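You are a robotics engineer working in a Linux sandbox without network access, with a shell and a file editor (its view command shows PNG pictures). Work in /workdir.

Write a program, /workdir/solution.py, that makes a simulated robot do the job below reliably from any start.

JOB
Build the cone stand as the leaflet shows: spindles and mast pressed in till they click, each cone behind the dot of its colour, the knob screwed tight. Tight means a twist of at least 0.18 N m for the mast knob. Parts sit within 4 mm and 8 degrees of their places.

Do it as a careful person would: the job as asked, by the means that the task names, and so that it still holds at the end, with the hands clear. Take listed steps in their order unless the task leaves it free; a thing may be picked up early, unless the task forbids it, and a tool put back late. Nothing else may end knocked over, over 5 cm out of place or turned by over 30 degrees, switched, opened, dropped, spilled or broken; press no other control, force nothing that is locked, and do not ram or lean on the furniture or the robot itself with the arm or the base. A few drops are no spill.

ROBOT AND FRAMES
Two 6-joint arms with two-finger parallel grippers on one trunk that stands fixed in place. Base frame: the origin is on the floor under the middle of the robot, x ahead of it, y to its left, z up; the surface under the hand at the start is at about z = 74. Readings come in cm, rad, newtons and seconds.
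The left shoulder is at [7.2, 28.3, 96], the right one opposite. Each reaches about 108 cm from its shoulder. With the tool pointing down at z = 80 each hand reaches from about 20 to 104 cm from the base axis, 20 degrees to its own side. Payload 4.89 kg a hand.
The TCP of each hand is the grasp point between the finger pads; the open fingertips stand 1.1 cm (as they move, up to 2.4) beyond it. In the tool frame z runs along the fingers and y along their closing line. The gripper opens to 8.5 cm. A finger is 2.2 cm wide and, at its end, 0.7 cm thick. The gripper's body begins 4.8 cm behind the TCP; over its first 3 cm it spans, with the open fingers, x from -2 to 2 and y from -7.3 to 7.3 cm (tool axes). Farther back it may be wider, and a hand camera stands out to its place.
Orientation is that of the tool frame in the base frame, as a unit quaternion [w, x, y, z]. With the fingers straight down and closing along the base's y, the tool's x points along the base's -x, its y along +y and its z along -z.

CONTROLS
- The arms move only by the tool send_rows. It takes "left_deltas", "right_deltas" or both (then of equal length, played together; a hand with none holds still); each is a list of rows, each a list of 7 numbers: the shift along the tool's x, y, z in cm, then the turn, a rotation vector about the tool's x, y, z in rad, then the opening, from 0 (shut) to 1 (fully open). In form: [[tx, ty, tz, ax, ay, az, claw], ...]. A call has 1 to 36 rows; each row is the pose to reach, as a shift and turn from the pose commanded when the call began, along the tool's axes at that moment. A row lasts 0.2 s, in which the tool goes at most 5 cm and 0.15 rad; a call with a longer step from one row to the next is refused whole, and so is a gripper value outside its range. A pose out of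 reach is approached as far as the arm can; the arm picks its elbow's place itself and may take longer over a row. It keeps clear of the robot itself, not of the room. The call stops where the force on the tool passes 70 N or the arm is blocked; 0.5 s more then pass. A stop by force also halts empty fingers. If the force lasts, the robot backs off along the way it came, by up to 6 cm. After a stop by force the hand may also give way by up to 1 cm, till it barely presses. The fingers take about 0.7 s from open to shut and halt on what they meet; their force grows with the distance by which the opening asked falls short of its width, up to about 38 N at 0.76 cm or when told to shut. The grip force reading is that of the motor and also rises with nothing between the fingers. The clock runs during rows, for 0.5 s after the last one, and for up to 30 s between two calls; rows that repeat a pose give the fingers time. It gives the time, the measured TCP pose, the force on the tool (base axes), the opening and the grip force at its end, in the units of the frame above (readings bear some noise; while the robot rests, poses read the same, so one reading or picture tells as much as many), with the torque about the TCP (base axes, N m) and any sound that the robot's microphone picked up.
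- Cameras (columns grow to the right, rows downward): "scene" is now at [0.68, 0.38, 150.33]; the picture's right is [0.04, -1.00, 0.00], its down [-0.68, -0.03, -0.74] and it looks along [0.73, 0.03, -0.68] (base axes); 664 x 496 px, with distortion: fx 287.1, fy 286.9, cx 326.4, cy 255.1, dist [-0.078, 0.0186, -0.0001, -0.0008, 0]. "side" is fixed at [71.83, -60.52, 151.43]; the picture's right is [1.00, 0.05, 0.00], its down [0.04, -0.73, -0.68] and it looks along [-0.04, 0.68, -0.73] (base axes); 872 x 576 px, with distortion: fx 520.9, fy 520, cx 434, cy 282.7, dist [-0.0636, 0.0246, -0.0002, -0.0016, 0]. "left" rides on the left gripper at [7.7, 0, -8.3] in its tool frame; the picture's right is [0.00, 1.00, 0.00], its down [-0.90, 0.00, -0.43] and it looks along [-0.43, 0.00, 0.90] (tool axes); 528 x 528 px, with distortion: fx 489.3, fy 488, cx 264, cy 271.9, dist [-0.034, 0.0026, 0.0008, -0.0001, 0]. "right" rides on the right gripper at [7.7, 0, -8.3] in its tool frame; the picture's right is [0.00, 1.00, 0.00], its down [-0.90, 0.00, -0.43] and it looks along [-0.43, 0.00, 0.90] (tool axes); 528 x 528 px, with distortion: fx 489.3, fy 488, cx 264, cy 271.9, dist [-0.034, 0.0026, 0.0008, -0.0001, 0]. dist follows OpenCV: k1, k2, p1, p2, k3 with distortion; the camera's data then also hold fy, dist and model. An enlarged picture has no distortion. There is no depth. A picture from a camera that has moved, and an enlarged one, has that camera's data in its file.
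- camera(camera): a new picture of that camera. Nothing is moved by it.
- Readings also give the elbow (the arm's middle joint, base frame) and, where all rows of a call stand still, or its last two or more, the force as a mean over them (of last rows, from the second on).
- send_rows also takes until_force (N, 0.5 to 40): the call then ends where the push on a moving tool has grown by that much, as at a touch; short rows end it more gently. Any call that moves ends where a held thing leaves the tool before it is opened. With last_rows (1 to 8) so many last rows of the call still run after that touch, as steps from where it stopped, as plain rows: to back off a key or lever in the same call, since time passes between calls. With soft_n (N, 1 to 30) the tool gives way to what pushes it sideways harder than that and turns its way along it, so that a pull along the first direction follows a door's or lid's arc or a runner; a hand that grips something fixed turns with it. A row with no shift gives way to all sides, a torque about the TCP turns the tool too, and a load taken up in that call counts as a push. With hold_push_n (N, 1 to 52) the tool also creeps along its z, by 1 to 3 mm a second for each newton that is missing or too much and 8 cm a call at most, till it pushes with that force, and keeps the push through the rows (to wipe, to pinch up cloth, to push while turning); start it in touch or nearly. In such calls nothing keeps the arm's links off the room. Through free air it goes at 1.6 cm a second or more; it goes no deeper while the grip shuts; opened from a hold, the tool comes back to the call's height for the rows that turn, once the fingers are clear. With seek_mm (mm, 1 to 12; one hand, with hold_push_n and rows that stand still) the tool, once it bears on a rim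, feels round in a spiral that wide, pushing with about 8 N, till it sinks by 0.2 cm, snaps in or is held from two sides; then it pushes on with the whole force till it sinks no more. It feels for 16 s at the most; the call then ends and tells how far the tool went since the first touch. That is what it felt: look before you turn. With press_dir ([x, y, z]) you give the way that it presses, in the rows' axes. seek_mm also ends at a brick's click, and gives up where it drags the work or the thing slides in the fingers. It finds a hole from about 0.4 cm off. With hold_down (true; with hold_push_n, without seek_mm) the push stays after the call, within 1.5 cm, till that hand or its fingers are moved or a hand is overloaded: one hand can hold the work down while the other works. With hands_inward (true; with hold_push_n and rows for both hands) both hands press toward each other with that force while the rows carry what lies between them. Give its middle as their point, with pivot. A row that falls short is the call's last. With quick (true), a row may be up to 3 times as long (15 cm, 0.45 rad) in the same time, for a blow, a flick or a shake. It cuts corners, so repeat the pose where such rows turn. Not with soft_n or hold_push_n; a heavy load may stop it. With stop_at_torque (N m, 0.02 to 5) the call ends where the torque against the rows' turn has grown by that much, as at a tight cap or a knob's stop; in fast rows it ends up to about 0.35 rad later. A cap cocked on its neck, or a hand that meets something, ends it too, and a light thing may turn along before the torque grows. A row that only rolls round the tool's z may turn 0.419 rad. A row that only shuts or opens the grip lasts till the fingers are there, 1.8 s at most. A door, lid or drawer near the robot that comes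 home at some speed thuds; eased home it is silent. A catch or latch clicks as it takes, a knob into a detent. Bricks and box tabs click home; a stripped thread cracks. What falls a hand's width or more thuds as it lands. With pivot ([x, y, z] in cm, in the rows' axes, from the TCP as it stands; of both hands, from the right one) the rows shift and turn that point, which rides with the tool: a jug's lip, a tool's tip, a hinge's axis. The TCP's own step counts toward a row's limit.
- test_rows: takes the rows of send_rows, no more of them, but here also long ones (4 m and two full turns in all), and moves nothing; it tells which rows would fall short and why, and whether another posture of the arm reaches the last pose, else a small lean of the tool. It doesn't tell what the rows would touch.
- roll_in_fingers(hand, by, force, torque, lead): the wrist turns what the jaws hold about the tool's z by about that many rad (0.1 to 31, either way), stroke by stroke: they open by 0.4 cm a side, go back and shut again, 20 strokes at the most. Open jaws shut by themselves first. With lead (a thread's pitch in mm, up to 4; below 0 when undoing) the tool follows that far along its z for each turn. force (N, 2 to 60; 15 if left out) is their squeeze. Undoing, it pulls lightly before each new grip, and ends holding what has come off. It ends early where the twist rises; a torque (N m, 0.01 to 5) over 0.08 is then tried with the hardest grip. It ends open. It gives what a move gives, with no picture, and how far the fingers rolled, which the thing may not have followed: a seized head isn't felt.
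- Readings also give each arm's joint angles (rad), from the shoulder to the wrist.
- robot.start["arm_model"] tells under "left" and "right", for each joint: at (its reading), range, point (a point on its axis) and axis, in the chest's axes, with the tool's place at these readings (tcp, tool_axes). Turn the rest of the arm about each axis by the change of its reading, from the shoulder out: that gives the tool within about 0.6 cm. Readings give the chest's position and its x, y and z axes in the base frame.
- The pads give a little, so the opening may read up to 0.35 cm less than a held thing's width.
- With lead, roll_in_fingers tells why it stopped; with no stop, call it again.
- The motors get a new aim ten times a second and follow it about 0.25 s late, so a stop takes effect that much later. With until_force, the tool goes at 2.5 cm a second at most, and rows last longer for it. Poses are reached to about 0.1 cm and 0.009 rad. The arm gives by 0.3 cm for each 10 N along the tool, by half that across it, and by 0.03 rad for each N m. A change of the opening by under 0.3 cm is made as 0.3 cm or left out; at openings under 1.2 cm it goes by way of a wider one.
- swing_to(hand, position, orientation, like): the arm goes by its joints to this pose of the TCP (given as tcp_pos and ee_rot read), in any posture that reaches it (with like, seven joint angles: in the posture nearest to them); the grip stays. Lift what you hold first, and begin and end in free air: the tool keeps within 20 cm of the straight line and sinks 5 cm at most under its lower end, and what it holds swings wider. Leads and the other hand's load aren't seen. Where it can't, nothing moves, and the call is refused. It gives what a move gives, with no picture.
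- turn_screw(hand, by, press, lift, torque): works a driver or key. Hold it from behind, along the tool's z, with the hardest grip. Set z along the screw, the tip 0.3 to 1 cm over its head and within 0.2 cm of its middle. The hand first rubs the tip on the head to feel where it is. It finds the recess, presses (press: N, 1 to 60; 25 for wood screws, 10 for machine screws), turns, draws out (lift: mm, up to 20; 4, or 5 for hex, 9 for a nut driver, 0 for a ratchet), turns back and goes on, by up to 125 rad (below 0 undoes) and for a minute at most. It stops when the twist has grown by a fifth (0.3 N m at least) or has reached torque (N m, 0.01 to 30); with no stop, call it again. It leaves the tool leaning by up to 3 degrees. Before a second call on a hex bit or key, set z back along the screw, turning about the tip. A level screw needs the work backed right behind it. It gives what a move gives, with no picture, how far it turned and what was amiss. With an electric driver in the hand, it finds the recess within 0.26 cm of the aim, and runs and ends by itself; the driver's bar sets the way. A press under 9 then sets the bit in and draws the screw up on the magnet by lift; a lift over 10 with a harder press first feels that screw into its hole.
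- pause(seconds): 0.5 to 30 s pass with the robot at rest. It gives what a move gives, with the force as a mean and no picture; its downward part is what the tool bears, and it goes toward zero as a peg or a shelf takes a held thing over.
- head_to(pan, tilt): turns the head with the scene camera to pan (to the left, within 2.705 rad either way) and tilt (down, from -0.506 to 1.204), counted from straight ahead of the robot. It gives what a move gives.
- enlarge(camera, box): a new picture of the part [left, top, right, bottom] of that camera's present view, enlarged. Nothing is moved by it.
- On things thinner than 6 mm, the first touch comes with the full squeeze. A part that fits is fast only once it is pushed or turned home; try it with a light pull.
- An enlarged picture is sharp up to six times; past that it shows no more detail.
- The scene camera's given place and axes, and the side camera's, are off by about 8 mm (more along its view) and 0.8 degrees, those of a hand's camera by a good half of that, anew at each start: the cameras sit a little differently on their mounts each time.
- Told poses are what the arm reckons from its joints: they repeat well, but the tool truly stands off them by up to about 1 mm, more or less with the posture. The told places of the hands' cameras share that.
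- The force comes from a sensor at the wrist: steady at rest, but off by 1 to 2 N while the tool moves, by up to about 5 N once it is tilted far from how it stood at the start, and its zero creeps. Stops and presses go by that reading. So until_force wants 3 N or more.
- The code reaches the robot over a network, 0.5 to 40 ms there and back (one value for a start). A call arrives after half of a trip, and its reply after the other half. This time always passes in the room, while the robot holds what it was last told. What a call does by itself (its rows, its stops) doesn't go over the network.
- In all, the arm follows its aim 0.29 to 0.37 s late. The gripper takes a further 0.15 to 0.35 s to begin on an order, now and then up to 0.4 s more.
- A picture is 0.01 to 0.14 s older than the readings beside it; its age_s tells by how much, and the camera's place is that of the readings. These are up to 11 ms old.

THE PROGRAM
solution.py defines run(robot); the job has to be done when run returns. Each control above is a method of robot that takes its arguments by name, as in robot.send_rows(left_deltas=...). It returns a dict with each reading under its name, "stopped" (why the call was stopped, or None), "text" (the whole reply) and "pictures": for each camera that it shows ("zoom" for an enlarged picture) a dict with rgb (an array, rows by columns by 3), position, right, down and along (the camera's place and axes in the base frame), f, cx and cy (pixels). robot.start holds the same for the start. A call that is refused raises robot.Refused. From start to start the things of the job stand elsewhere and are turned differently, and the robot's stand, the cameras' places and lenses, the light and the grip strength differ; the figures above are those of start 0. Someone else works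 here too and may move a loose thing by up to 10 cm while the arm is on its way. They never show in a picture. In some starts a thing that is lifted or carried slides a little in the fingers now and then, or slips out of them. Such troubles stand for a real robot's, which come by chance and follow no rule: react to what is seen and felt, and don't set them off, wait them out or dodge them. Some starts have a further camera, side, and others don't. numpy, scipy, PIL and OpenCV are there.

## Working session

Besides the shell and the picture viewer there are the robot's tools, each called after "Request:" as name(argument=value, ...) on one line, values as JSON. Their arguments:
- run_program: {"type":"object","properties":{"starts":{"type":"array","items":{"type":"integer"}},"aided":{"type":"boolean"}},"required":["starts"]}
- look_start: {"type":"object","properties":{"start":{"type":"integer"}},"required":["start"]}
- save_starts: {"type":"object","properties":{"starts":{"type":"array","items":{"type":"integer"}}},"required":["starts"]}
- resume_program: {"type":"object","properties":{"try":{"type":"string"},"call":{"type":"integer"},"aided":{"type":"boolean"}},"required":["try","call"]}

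Start 0 reads:
t: 0.0
left_tcp_pos: [63.62, 33.61, 104.94]
left_ee_rot: [0.0, 0.0, 1.0, 0.0]
left_wrist_force: [0.0, 0.0, 0.0]
left_torque: [0.0, 0.0, 0.0]
left_gripper_width: 8.52
left_grasp_force: 0.1
left_joint angles: [-0.087, 0.199, 0.0, 1.592, 1.789, 1.571, -0.087]
left_elbow: [14.4, 42.01, 137.71]
right_tcp_pos: [53.01, -18.34, 105.42]
right_ee_rot: [0.001, 0.0, 1.0, 0.0]
right_wrist_force: [0.0, 0.0, 0.0]
right_torque: [0.0, 0.0, 0.0]
right_gripper_width: 8.52
right_grasp_force: 0.0
right_joint angles: [0.209, 0.063, 0.0, 1.735, 1.799, 1.571, 0.209]
right_elbow: [8.39, -40.79, 138.4]
chest position: [0.01, -0.0, 95.99]
chest axes: [[1.0, -0.0002, 0.0], [0.0002, 1.0, 0.0], [0.0, 0.0, 1.0]]
head pan, tilt: [0.042, 0.745]
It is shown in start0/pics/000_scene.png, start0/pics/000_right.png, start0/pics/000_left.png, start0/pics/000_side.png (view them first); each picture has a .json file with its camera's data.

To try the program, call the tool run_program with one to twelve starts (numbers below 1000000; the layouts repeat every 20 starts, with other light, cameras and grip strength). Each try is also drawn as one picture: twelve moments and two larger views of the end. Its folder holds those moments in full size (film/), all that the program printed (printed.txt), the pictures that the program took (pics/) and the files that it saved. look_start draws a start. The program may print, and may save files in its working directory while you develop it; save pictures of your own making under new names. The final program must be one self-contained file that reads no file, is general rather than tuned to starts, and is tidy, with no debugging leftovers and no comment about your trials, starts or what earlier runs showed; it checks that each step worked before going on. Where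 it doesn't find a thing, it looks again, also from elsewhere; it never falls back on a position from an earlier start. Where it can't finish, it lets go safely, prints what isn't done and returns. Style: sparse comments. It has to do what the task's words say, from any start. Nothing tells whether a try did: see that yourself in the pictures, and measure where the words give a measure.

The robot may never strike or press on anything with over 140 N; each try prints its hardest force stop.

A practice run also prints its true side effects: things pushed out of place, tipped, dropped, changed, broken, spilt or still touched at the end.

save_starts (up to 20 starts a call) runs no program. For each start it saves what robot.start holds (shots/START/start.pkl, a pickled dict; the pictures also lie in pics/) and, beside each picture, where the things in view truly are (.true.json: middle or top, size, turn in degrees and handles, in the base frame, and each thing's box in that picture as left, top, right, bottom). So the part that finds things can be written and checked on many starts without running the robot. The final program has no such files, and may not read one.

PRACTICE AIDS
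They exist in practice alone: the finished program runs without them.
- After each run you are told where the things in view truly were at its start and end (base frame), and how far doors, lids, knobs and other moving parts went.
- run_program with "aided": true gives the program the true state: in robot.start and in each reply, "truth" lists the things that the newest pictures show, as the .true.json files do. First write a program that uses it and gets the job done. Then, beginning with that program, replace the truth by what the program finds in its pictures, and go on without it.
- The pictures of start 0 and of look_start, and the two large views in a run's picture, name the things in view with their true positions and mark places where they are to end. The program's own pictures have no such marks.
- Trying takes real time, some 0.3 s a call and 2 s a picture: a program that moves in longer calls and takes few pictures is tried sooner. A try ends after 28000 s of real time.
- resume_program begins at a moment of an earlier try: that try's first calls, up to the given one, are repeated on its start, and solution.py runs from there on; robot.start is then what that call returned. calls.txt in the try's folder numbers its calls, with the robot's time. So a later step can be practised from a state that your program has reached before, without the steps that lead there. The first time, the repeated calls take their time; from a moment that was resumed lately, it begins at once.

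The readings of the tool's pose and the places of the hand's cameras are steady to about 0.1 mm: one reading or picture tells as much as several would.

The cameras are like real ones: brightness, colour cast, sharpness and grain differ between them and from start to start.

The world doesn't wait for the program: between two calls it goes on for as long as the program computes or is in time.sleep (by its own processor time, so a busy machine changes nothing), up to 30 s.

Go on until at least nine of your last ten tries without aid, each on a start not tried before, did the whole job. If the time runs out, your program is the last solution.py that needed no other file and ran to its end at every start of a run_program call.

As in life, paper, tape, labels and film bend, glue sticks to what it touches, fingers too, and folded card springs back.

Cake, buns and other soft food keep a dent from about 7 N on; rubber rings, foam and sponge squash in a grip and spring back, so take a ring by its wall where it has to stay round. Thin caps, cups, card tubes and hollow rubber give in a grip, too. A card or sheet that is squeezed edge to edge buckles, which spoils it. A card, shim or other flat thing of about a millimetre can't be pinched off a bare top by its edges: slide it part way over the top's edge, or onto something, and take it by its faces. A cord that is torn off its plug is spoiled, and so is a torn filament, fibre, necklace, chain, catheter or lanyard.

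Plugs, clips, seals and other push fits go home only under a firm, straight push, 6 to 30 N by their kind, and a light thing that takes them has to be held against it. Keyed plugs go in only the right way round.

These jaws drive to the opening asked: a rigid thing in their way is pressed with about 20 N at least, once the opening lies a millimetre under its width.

```bash
cd /workdir; ls -laR . | head -60; cat start0/pics/*.json; nproc; free -g; python3 -c "import cv2, scipy, numpy; print(cv2.__version__, scipy.__version__, numpy.__version__)"
```

```text
.:
total 16
drwxr-xr-x  4 agent agent 4096 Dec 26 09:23 .
drwxr-xr-x 22 root  root  4096 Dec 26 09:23 ..
drwxr-xr-x  2 agent agent 4096 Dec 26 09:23 pics
drwxr-xr-x  3 agent agent 4096 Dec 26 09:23 start0

./pics:
total 8
drwxr-xr-x 2 agent agent 4096 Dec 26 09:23 .
drwxr-xr-x 4 agent agent 4096 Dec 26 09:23 ..

./start0:
total 12
drwxr-xr-x 3 agent agent 4096 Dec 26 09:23 .
drwxr-xr-x 4 agent agent 4096 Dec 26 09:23 ..
drwxr-xr-x 2 agent agent 4096 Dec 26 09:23 pics

./start0/pics:
total 1936
drwxr-xr-x 2 agent agent   4096 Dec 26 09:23 .
drwxr-xr-x 3 agent agent   4096 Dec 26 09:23 ..
-rw-r--r-- 1 agent agent    273 Jan  1  1970 000_left.json
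-rw-r--r-- 1 agent agent 324283 Jan  1  1970 000_left.png
-rw-r--r-- 1 agent agent    274 Jan  1  1970 000_right.json
-rw-r--r-- 1 agent agent 314419 Jan  1  1970 000_right.png
-rw-r--r-- 1 agent agent    272 Jan  1  1970 000_scene.json
-rw-r--r-- 1 agent agent 580598 Jan  1  1970 000_scene.png
-rw-r--r-- 1 agent agent    275 Jan  1  1970 000_side.json
-rw-r--r-- 1 agent agent 732847 Jan  1  1970 000_side.png
{"position": [55.99, 33.52, 113.21], "right": [0.0017, 1.0, -0.0018], "down": [0.9026, -0.0009, 0.4306], "along": [0.4306, -0.0023, -0.9026], "f": 489.3, "cx": 264.0, "cy": 271.9, "fy": 488.0, "dist": [-0.034, 0.0026, 0.0008, -0.0001, 0], "model": "radial", "age_s": 0.036}{"position": [45.35, -18.41, 113.66], "right": [0.0022, 1.0, -0.0006], "down": [0.9016, -0.0017, 0.4326], "along": [0.4326, -0.0015, -0.9016], "f": 489.3, "cx": 264.0, "cy": 271.9, "fy": 488.0, "dist": [-0.034, 0.0026, 0.0008, -0.0001, 0], "model": "radial", "age_s": 0.022}{"position": [0.68, 0.38, 150.33], "right": [0.0414, -0.9991, 0.0], "down": [-0.677, -0.0281, -0.7354], "along": [0.7348, 0.0305, -0.6776], "f": 287.1, "cx": 326.4, "cy": 255.1, "fy": 286.9, "dist": [-0.078, 0.0186, -0.0001, -0.0008, 0], "model": "radial", "age_s": 0.039}{"position": [71.83, -60.52, 151.43], "right": [0.9985, 0.0543, 0.0], "down": [0.0396, -0.729, -0.6834], "along": [-0.0371, 0.6824, -0.7301], "f": 520.9, "cx": 434.0, "cy": 282.7, "fy": 520.0, "dist": [-0.0636, 0.0246, -0.0002, -0.0016, 0], "model": "radial", "age_s": 0.095}2
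               total        used        free      shared  buff/cache   available
Mem:               3           0           3           0           0           3
Swap:              0           0           0
4.12.0 1.16.1 2.3.5
```

View /workdir/start0/pics/000_scene.png

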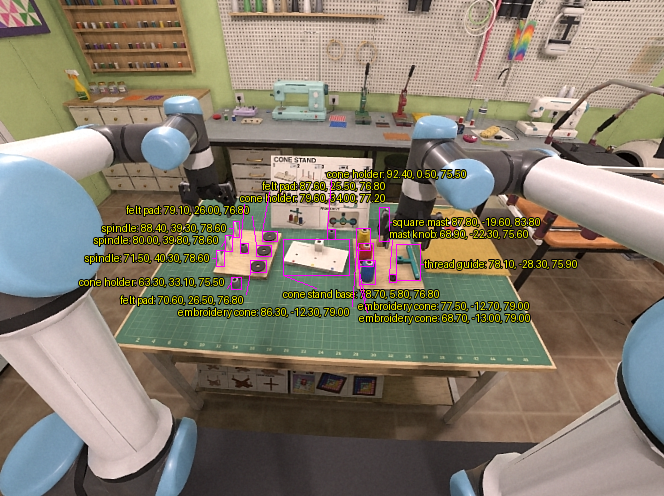

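View /workdir/start0/pics/000_right.png

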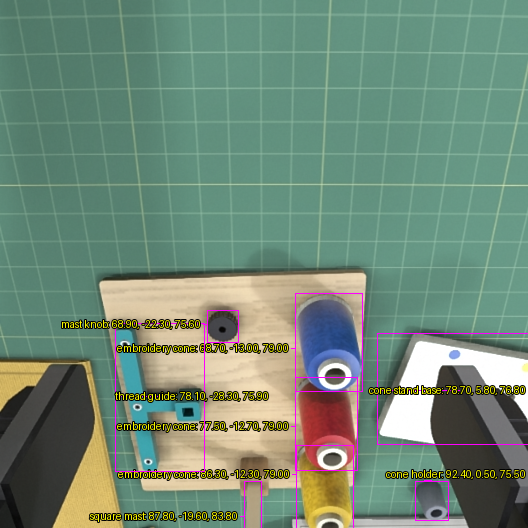

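View /workdir/start0/pics/000_left.png

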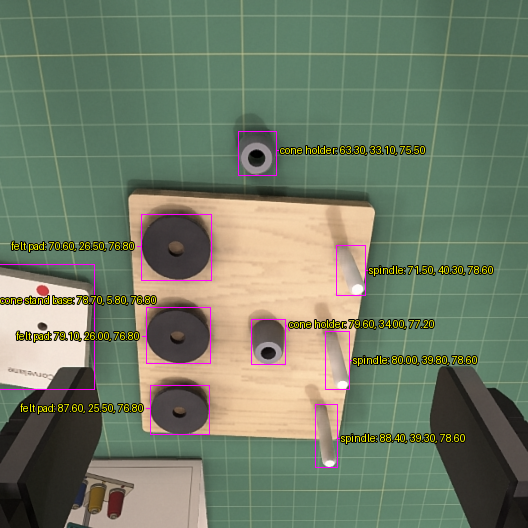

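View /workdir/start0/pics/000_side.png

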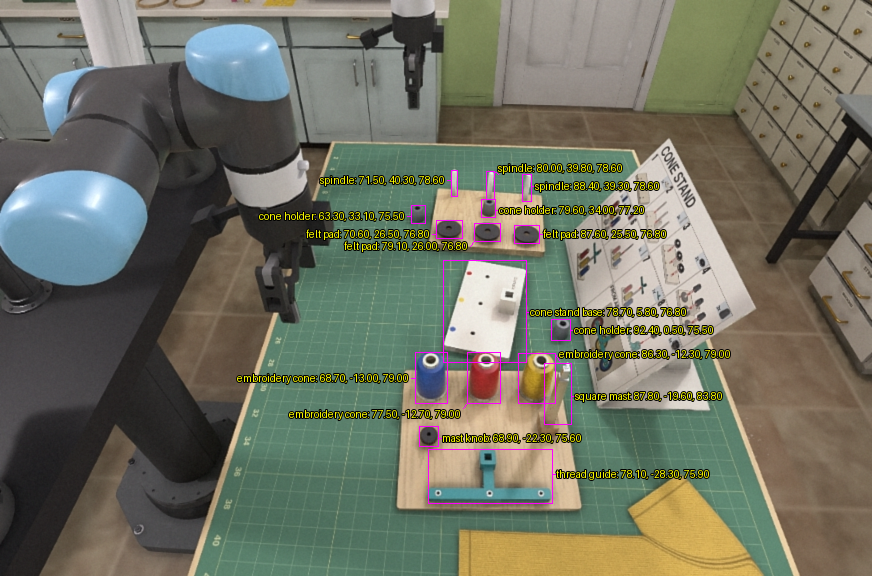

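Request:
save_starts(starts=[0,1,2,3,4,5,6,7,8,9,10,11,12,13,14,15,16,17,18,19])

```text
shots/0: start.pkl, pics/000_scene.true.json, pics/000_right.true.json, pics/000_left.true.json, pics/000_side.true.json
shots/1: start.pkl, pics/000_scene.true.json, pics/000_right.true.json, pics/000_left.true.json, pics/000_side.true.json
shots/2: start.pkl, pics/000_scene.true.json, pics/000_right.true.json, pics/000_left.true.json, pics/000_side.true.json
shots/3: start.pkl, pics/000_scene.true.json, pics/000_right.true.json, pics/000_left.true.json, pics/000_side.true.json
shots/4: start.pkl, pics/000_scene.true.json, pics/000_right.true.json, pics/000_left.true.json, pics/000_side.true.json
shots/5: start.pkl, pics/000_scene.true.json, pics/000_right.true.json, pics/000_left.true.json, pics/000_side.true.json
shots/6: start.pkl, pics/000_scene.true.json, pics/000_right.true.json, pics/000_left.true.json, pics/000_side.true.json
shots/7: start.pkl, pics/000_scene.true.json, pics/000_right.true.json, pics/000_left.true.json, pics/000_side.true.json
shots/8: start.pkl, pics/000_scene.true.json, pics/000_right.true.json, pics/000_left.true.json, pics/000_side.true.json
shots/9: start.pkl, pics/000_scene.true.json, pics/000_right.true.json, pics/000_left.true.json, pics/000_side.true.json
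shots/10: start.pkl, pics/000_scene.true.json, pics/000_right.true.json, pics/000_left.true.json, pics/000_side.true.json
shots/11: start.pkl, pics/000_scene.true.json, pics/000_right.true.json, pics/000_left.true.json, pics/000_side.true.json
shots/12: start.pkl, pics/000_scene.true.json, pics/000_right.true.json, pics/000_left.true.json, pics/000_side.true.json
shots/13: start.pkl, pics/000_scene.true.json, pics/000_right.true.json, pics/000_left.true.json, pics/000_side.true.json
shots/14: start.pkl, pics/000_scene.true.json, pics/000_right.true.json, pics/000_left.true.json, pics/000_side.true.json
shots/15: start.pkl, pics/000_scene.true.json, pics/000_right.true.json, pics/000_left.true.json, pics/000_side.true.json
shots/16: start.pkl, pics/000_scene.true.json, pics/000_right.true.json, pics/000_left.true.json, pics/000_side.true.json
shots/17: start.pkl, pics/000_scene.true.json, pics/000_right.true.json, pics/000_left.true.json, pics/000_side.true.json
shots/18: start.pkl, pics/000_scene.true.json, pics/000_right.true.json, pics/000_left.true.json, pics/000_side.true.json
shots/19: start.pkl, pics/000_scene.true.json, pics/000_right.true.json, pics/000_left.true.json, pics/000_side.true.json
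```

```bash
cd /workdir; cat > solution.py <<'E'
import numpy as np
def run(robot):
    s=robot.start
    for k,v in s.items():
        if k!='pictures': print(k, v)
    r=robot.enlarge(camera='scene', box=[262,148,382,238])
    print(r['text'])
    print({k:v for k,v in r['pictures']['zoom'].items() if k!='rgb'})
    r=robot.enlarge(camera='scene', box=[262,148,322,193])
    r=robot.enlarge(camera='scene', box=[275,225,365,290])
    r=robot.enlarge(camera='scene', box=[200,200,320,290])
    r=robot.enlarge(camera='scene', box=[330,200,450,290])
    r=robot.enlarge(camera='side', box=[560,130,770,420])
E
```

```text
(no output)
```

Request:
run_program(starts=[0], aided=true)

```text
start 0: the program ran to its end; ended at 0 s after 6 calls; force stops 0; side effects: none; picture: runs/002_start0/film.png
truly, at the start (base frame, cm): cone stand base middle [78.7, 5.8, 76.8], turned -102.0 degrees; felt pad middle [70.6, 26.5, 76.8], turned -93.0 degrees; cone holder middle [63.3, 33.1, 75.5], turned 1.0 degrees; felt pad middle [79.1, 26.0, 76.8], turned -93.0 degrees; cone holder middle [79.6, 34.0, 77.2], turned -93.0 degrees; felt pad middle [87.6, 25.5, 76.8], turned -93.0 degrees; cone holder middle [92.4, 0.5, 75.5], turned 61.0 degrees; embroidery cone middle [77.5, -12.7, 79.0], turned -88.0 degrees; embroidery cone middle [86.3, -12.3, 79.0], turned -88.0 degrees; embroidery cone middle [68.7, -13.0, 79.0], turned -88.0 degrees; thread guide middle [78.1, -28.3, 75.9], turned 2.0 degrees; spindle middle [71.5, 40.3, 78.6], turned -93.0 degrees; spindle middle [80.0, 39.8, 78.6], turned -93.0 degrees; spindle middle [88.4, 39.3, 78.6], turned -93.0 degrees; square mast middle [87.8, -19.6, 83.8], turned -88.0 degrees; mast knob middle [68.9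, -22.3, 75.6], turned -88.0 degrees
truly, at the end (base frame, cm): cone stand base middle [78.7, 5.8, 76.8], turned -102.0 degrees; felt pad middle [70.6, 26.5, 76.8], turned -93.0 degrees; cone holder middle [63.3, 33.1, 75.5], turned 1.0 degrees; felt pad middle [79.1, 26.0, 76.8], turned -93.0 degrees; cone holder middle [79.6, 34.0, 77.2], turned -93.0 degrees; felt pad middle [87.6, 25.5, 76.8], turned -93.0 degrees; cone holder middle [92.4, 0.5, 75.5], turned 61.0 degrees; embroidery cone middle [77.5, -12.7, 79.0], turned -88.0 degrees; embroidery cone middle [86.3, -12.3, 79.0], turned -88.0 degrees; embroidery cone middle [68.7, -13.0, 79.0], turned -88.0 degrees; thread guide middle [78.1, -28.3, 75.9], turned 2.0 degrees; spindle middle [71.5, 40.3, 78.6], turned -93.0 degrees; spindle middle [80.0, 39.8, 78.6], turned -93.0 degrees; spindle middle [88.4, 39.3, 78.6], turned -93.0 degrees; square mast middle [87.8, -19.6, 83.8], turned -88.0 degrees; mast knob middle [68.9, -22.3, 75.6], turned -88.0 degrees
78.1, -28.3, 75.9], 'size': [18.0, 7.2, 2.2], 'yaw': 2.0, 'tilt': 0, 'foot_top_z': [74.8, 77.0]}, {'name': 'spindle', 'centre': [71.5, 40.3, 78.6], 'size': [1.2, 1.2, 8.2], 'yaw': -93.0, 'tilt': 0, 'foot_top_z': [74.5, 82.7]}, {'name': 'spindle', 'centre': [80.0, 39.8, 78.6], 'size': [1.2, 1.2, 8.2], 'yaw': -93.0, 'tilt': 0, 'foot_top_z': [74.5, 82.7]}, {'name': 'spindle', 'centre': [88.4, 39.3, 78.6], 'size': [1.2, 1.2, 8.2], 'yaw': -93.0, 'tilt': 0, 'foot_top_z': [74.5, 82.7]}, {'name': 'square mast', 'centre': [87.8, -19.6, 83.8], 'size': [1.4, 1.4, 18.1], 'yaw': -88.0, 'tilt': 0, 'foot_top_z': [74.8, 92.9]}, {'name': 'mast knob', 'centre': [68.9, -22.3, 75.6], 'size': [2.7, 2.7, 1.6], 'yaw': -88.0, 'tilt': 0, 'foot_top_z': [74.8, 76.4]}]
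arm_model {'left': {'at': [-0.08779, 0.19844, 0.0, 1.59122, 1.78984, 1.57062, -0.08779], 'range': [[-2.96706, 2.96706], [-1.65806, 1.95477], [0.0, 0.0], [0.03491, 2.86234], [-1.15192, 4.76475], [-2.96706, 2.96706], [-3.05433, 3.05433]], 'point': [[6.0, 42.0, 0.0], [7.21, 28.25, 0.0], [7.21, 28.25, 0.0], [14.41, 42.04, 41.67], [52.53, 45.4, 33.15], [53.64, 32.74, 33.15], [63.6, 33.62, 23.15]], 'axis': [[0.0, 0.0, -1.0], [-0.0877, 0.9961, 0.0], [0.0, 0.0, 0.0], [-0.0877, 0.9961, 0.0], [0.0877, -0.9961, 0.0], [0.9961, 0.0877, 0.0], [0.0, 0.0002, 1.0]], 'slides': [False, False, False, False, False, False, False], 'tcp': [63.6, 33.62, 8.94], 'tool_axes': [[-1.0, -0.0001, 0.0], [-0.0001, 1.0, -0.0002], [0.0, -0.0002, -1.0]]}, 'right': {'at': [0.20892, 0.06266, 0.0, 1.73468, 1.79943, 1.57045, 0.20926], 'range': [[-2.96706, 2.96706], [-1.65806, 1.95477], [0.0, 0.0], [0.03491, 2.86234], [-1.15192, 4.76475], [-2.96706, 2.96706], [-3.05433, 3.05433]], 'point': [[6.0, -42.0, 0.0], [3.14, -28.5, 0.0], [3.14, -28.5, 0.0], [8.46, -40.76, 42.42], [45.83, -32.84, 33.61], [43.19, -20.42, 33.61], [52.99, -18.33, 23.63]], 'axis': [[0.0, 0.0, 1.0], [-0.2075, 0.9782, 0.0], [0.0, 0.0, 0.0], [-0.2075, 0.9782, 0.0], [0.2075, -0.9782, 0.0], [-0.9782, -0.2075, -0.002], [0.0019, 0.0008, -1.0]], 'slides': [False, False, False, False, False, False, False], 'tcp': [53.02, -18.32, 9.43], 'tool_axes': [[-1.0, 0.0003, -0.0019], [0.0003, 1.0, 0.0008], [0.0019, 0.0008, -1.0]]}}
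5.44 times; it has an f, cx and cy of its own
{'position': array([  0.68,   0.38, 150.33]), 'right': array([ 0.0416, -0.9991,  0.    ]), 'down': array([-0.677 , -0.0282, -0.7354]), 'along': array([ 0.7348,  0.0306, -0.6776]), 'f': 1560.6, 'cx': 355.9, 'cy': 591.0, 'age_s': 0.029}
```

```bash
cd /workdir; ls -R runs | head -60; cat runs/002_start0/printed.txt | head -30; cat runs/002_start0/calls.txt
```

```text
runs:
002_start0

runs/002_start0:
calls.txt
film
film.png
pics
printed.txt
solution.py

runs/002_start0/film:
00_0s.png
01_0s.png
02_0s.png
03_0s.png
04_0s.png
05_0s.png
06_0s.png
07_0s.png
08_0s.png
09_0s.png
10_0s.png
11_0s.png

runs/002_start0/pics:
000_left.json
000_left.png
000_right.json
000_right.png
000_scene.json
000_scene.png
000_side.json
000_side.png
001_zoom.json
001_zoom.png
002_zoom.json
002_zoom.png
003_zoom.json
003_zoom.png
004_zoom.json
004_zoom.png
005_zoom.json
005_zoom.png
006_zoom.json
006_zoom.png
stopped None
text t: 0.0
left_tcp_pos: [63.62, 33.61, 104.94]
left_ee_rot: [0.0, 0.0, 1.0, 0.0]
left_wrist_force: [0.0, 0.0, 0.0]
left_torque: [0.0, 0.0, 0.0]
left_gripper_width: 8.52
left_grasp_force: 0.1
left_joint angles: [-0.087, 0.199, 0.0, 1.592, 1.789, 1.571, -0.087]
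left_elbow: [14.4, 42.01, 137.71]
right_tcp_pos: [53.01, -18.34, 105.42]
right_ee_rot: [0.001, 0.0, 1.0, 0.0]
right_wrist_force: [0.0, 0.0, 0.0]
right_torque: [0.0, 0.0, 0.0]
right_gripper_width: 8.52
right_grasp_force: 0.0
right_joint angles: [0.209, 0.063, 0.0, 1.735, 1.799, 1.571, 0.209]
right_elbow: [8.39, -40.79, 138.4]
chest position: [0.01, -0.0, 95.99]
chest axes: [[1.0, -0.0002, 0.0], [0.0002, 1.0, 0.0], [0.0, 0.0, 1.0]]
head pan, tilt: [0.042, 0.745]
t 0.0
left_tcp_pos [63.62, 33.61, 104.94]
left_ee_rot [0.0, 0.0, 1.0, 0.0]
left_wrist_force [0.0, 0.0, 0.0]
left_torque [0.0, 0.0, 0.0]
left_gripper_width 8.52
left_grasp_force 0.1
left_joint angles [-0.087, 0.199, 0.0, 1.592, 1.789, 1.571, -0.087]
left_elbow [14.4, 42.01, 137.71]
1 0.1 s enlarge
2 0.1 s enlarge
3 0.2 s enlarge
4 0.2 s enlarge
5 0.2 s enlarge
6 0.3 s enlarge
```

View /workdir/runs/002_start0/film.png

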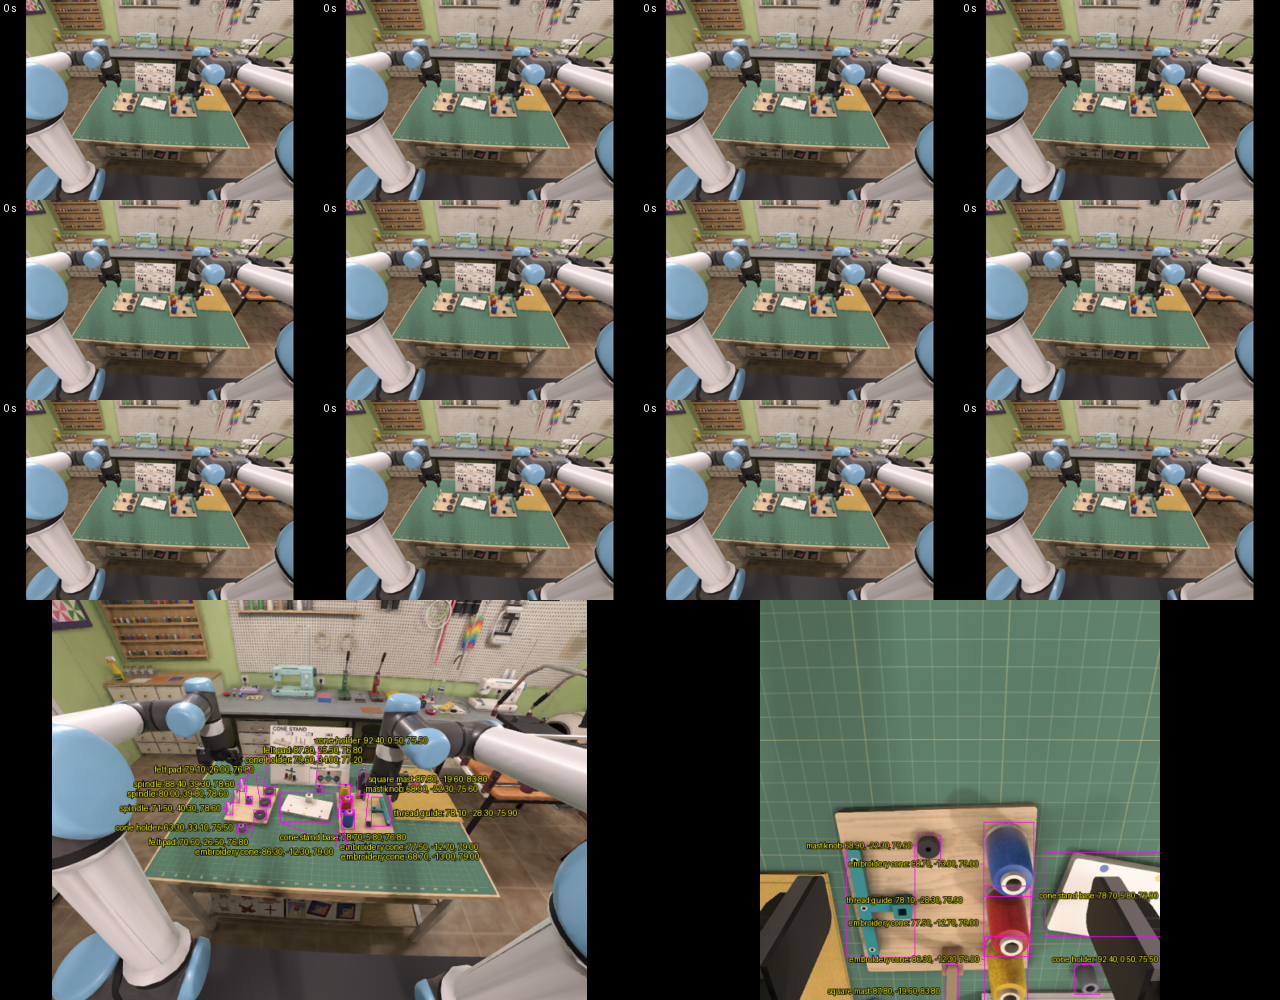

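View /workdir/runs/002_start0/pics/001_zoom.png

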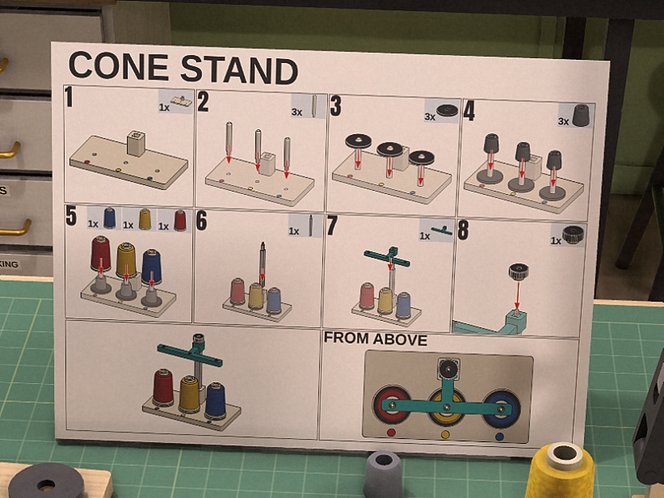

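View /workdir/runs/002_start0/pics/003_zoom.png

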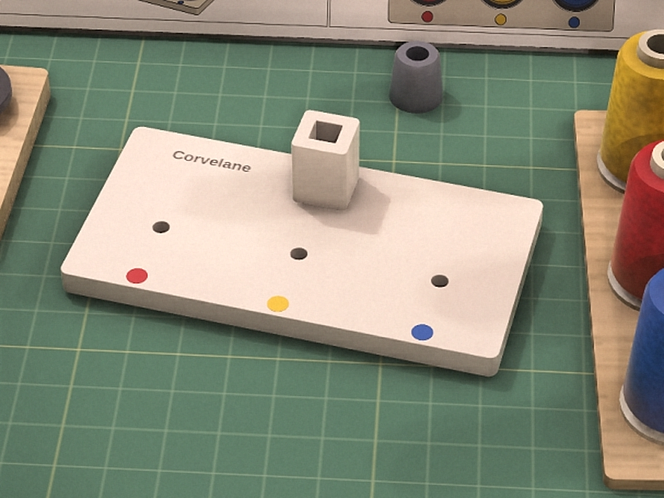

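View /workdir/runs/002_start0/pics/004_zoom.png

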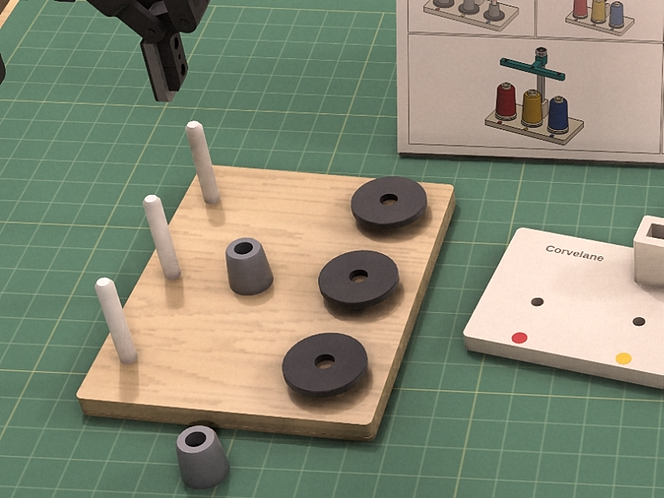

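View /workdir/runs/002_start0/pics/005_zoom.png

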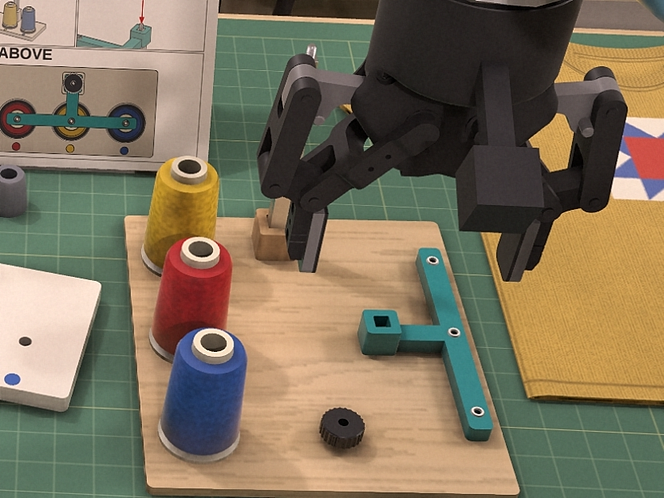

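```bash
cd /workdir; cat shots/0/pics/000_scene.true.json | python3 -c "
import json,sys
d=json.load(sys.stdin)
for t in (d if isinstance(d,list) else d.get('things',d)): print(t)"
```

```text
{'name': 'cone stand base', 'centre': [78.7, 5.8, 76.8], 'size': [23.0, 12.0, 5.6], 'yaw': -102.0, 'tilt': 0, 'foot_top_z': [74.0, 79.6], 'box': [283, 239, 349, 275]}
{'name': 'felt pad', 'centre': [70.6, 26.5, 76.8], 'size': [5.6, 5.6, 0.6], 'yaw': -93.0, 'tilt': 0, 'foot_top_z': [76.5, 77.1], 'box': [250, 260, 266, 272]}
{'name': 'cone holder', 'centre': [63.3, 33.1, 75.5], 'size': [3.1, 3.1, 3.1], 'yaw': 1.0, 'tilt': 0, 'foot_top_z': [74.0, 77.1], 'box': [231, 277, 241, 289]}
{'name': 'felt pad', 'centre': [79.1, 26.0, 76.8], 'size': [5.6, 5.6, 0.6], 'yaw': -93.0, 'tilt': 0, 'foot_top_z': [76.5, 77.1], 'box': [256, 245, 271, 256]}
{'name': 'cone holder', 'centre': [79.6, 34.0, 77.2], 'size': [3.1, 3.1, 3.1], 'yaw': -93.0, 'tilt': 0, 'foot_top_z': [75.7, 78.8], 'box': [240, 243, 248, 253]}
{'name': 'felt pad', 'centre': [87.6, 25.5, 76.8], 'size': [5.6, 5.6, 0.6], 'yaw': -93.0, 'tilt': 0, 'foot_top_z': [76.5, 77.1], 'box': [262, 231, 277, 241]}
{'name': 'cone holder', 'centre': [92.4, 0.5, 75.5], 'size': [3.1, 3.1, 3.1], 'yaw': 61.0, 'tilt': 0, 'foot_top_z': [74.0, 77.1], 'box': [327, 229, 335, 239]}
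{'name': 'embroidery cone', 'centre': [77.5, -12.7, 79.0], 'size': [5.4, 5.1, 8.5], 'yaw': -88.0, 'tilt': 0, 'foot_top_z': [74.8, 83.3], 'box': [358, 243, 373, 266]}
{'name': 'embroidery cone', 'centre': [86.3, -12.3, 79.0], 'size': [5.4, 5.1, 8.5], 'yaw': -88.0, 'tilt': 0, 'foot_top_z': [74.8, 83.3], 'box': [356, 228, 370, 250]}
{'name': 'embroidery cone', 'centre': [68.7, -13.0, 79.0], 'size': [5.4, 5.1, 8.5], 'yaw': -88.0, 'tilt': 0, 'foot_top_z': [74.8, 83.3], 'box': [359, 260, 375, 284]}
{'name': 'thread guide', 'centre': [78.1, -28.3, 75.9], 'size': [18.0, 7.2, 2.2], 'yaw': 2.0, 'tilt': 0, 'foot_top_z': [74.8, 77.0], 'box': [396, 244, 420, 280]}
{'name': 'spindle', 'centre': [71.5, 40.3, 78.6], 'size': [1.2, 1.2, 8.2], 'yaw': -93.0, 'tilt': 0, 'foot_top_z': [74.5, 82.7], 'box': [216, 250, 224, 266]}
{'name': 'spindle', 'centre': [80.0, 39.8, 78.6], 'size': [1.2, 1.2, 8.2], 'yaw': -93.0, 'tilt': 0, 'foot_top_z': [74.5, 82.7], 'box': [225, 235, 232, 251]}
{'name': 'spindle', 'centre': [88.4, 39.3, 78.6], 'size': [1.2, 1.2, 8.2], 'yaw': -93.0, 'tilt': 0, 'foot_top_z': [74.5, 82.7], 'box': [233, 221, 239, 237]}
{'name': 'square mast', 'centre': [87.8, -19.6, 83.8], 'size': [1.4, 1.4, 18.1], 'yaw': -88.0, 'tilt': 0, 'foot_top_z': [74.8, 92.9], 'box': [379, 207, 389, 241]}
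{'name': 'mast knob', 'centre': [68.9, -22.3, 75.6], 'size': [2.7, 2.7, 1.6], 'yaw': -88.0, 'tilt': 0, 'foot_top_z': [74.8, 76.4], 'box': [389, 274, 396, 282]}
```

```bash
cd /workdir; cat > /tmp/ov.py <<'E'
import json,pickle,numpy as np,os
from PIL import Image
for i in range(20):
    d=json.load(open(f'shots/{i}/pics/000_scene.true.json'))
    s=pickle.load(open(f'shots/{i}/start.pkl','rb'))
    print('---',i,list(s['pictures']),s['left_tcp_pos'],s['right_tcp_pos'],s.get('head pan, tilt'),s['chest position'])
    by={}
    for t in d: by.setdefault(t['name'],[]).append(t)
    for k,v in by.items():
        print('  ',k,v[0]['size'],[ (t['centre'][0],t['centre'][1],t['foot_top_z'][0],t['yaw'])+((t['tilt'],) if t['tilt'] else ()) for t in v])
E
python3 /tmp/ov.py
```

```text
--- 0 ['scene', 'right', 'left', 'side'] [63.62, 33.61, 104.94] [53.01, -18.34, 105.42] [0.042, 0.745] [0.01, -0.0, 95.99]Traceback (most recent call last):
  File "/tmp/ov.py", line 8, in <module>
    for t in d: by.setdefault(t['name'],[]).append(t)
                              ~^^^^^^^^
TypeError: string indices must be integers, not 'str'
```

```bash
cd /workdir; mkdir -p v; python3 -c "
import pickle,numpy as np
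from PIL import Image
ims=[]
for i in range(20):
    s=pickle.load(open(f'shots/{i}/start.pkl','rb'))
    im=Image.fromarray(s['pictures']['scene']['rgb']).crop((150,130,510,340)).resize((540,315),Image.LANCZOS)
    ims.append(im)
for j in range(2):
  W=Image.new('RGB',(540*3,315*4))
  for k,im in enumerate(ims[j*10:j*10+10]): W.paste(im,((k%3)*540,(k//3)*315))
  W.save(f'v/ov{j}.png')
print(s.keys())
"
```

```text
dict_keys(['stopped', 'text', 't', 'left_tcp_pos', 'left_ee_rot', 'left_wrist_force', 'left_torque', 'left_gripper_width', 'left_grasp_force', 'left_joint angles', 'left_elbow', 'right_tcp_pos', 'right_ee_rot', 'right_wrist_force', 'right_torque', 'right_gripper_width', 'right_grasp_force', 'right_joint angles', 'right_elbow', 'chest position', 'chest axes', 'head pan, tilt', 'pictures', 'arm_model'])
```

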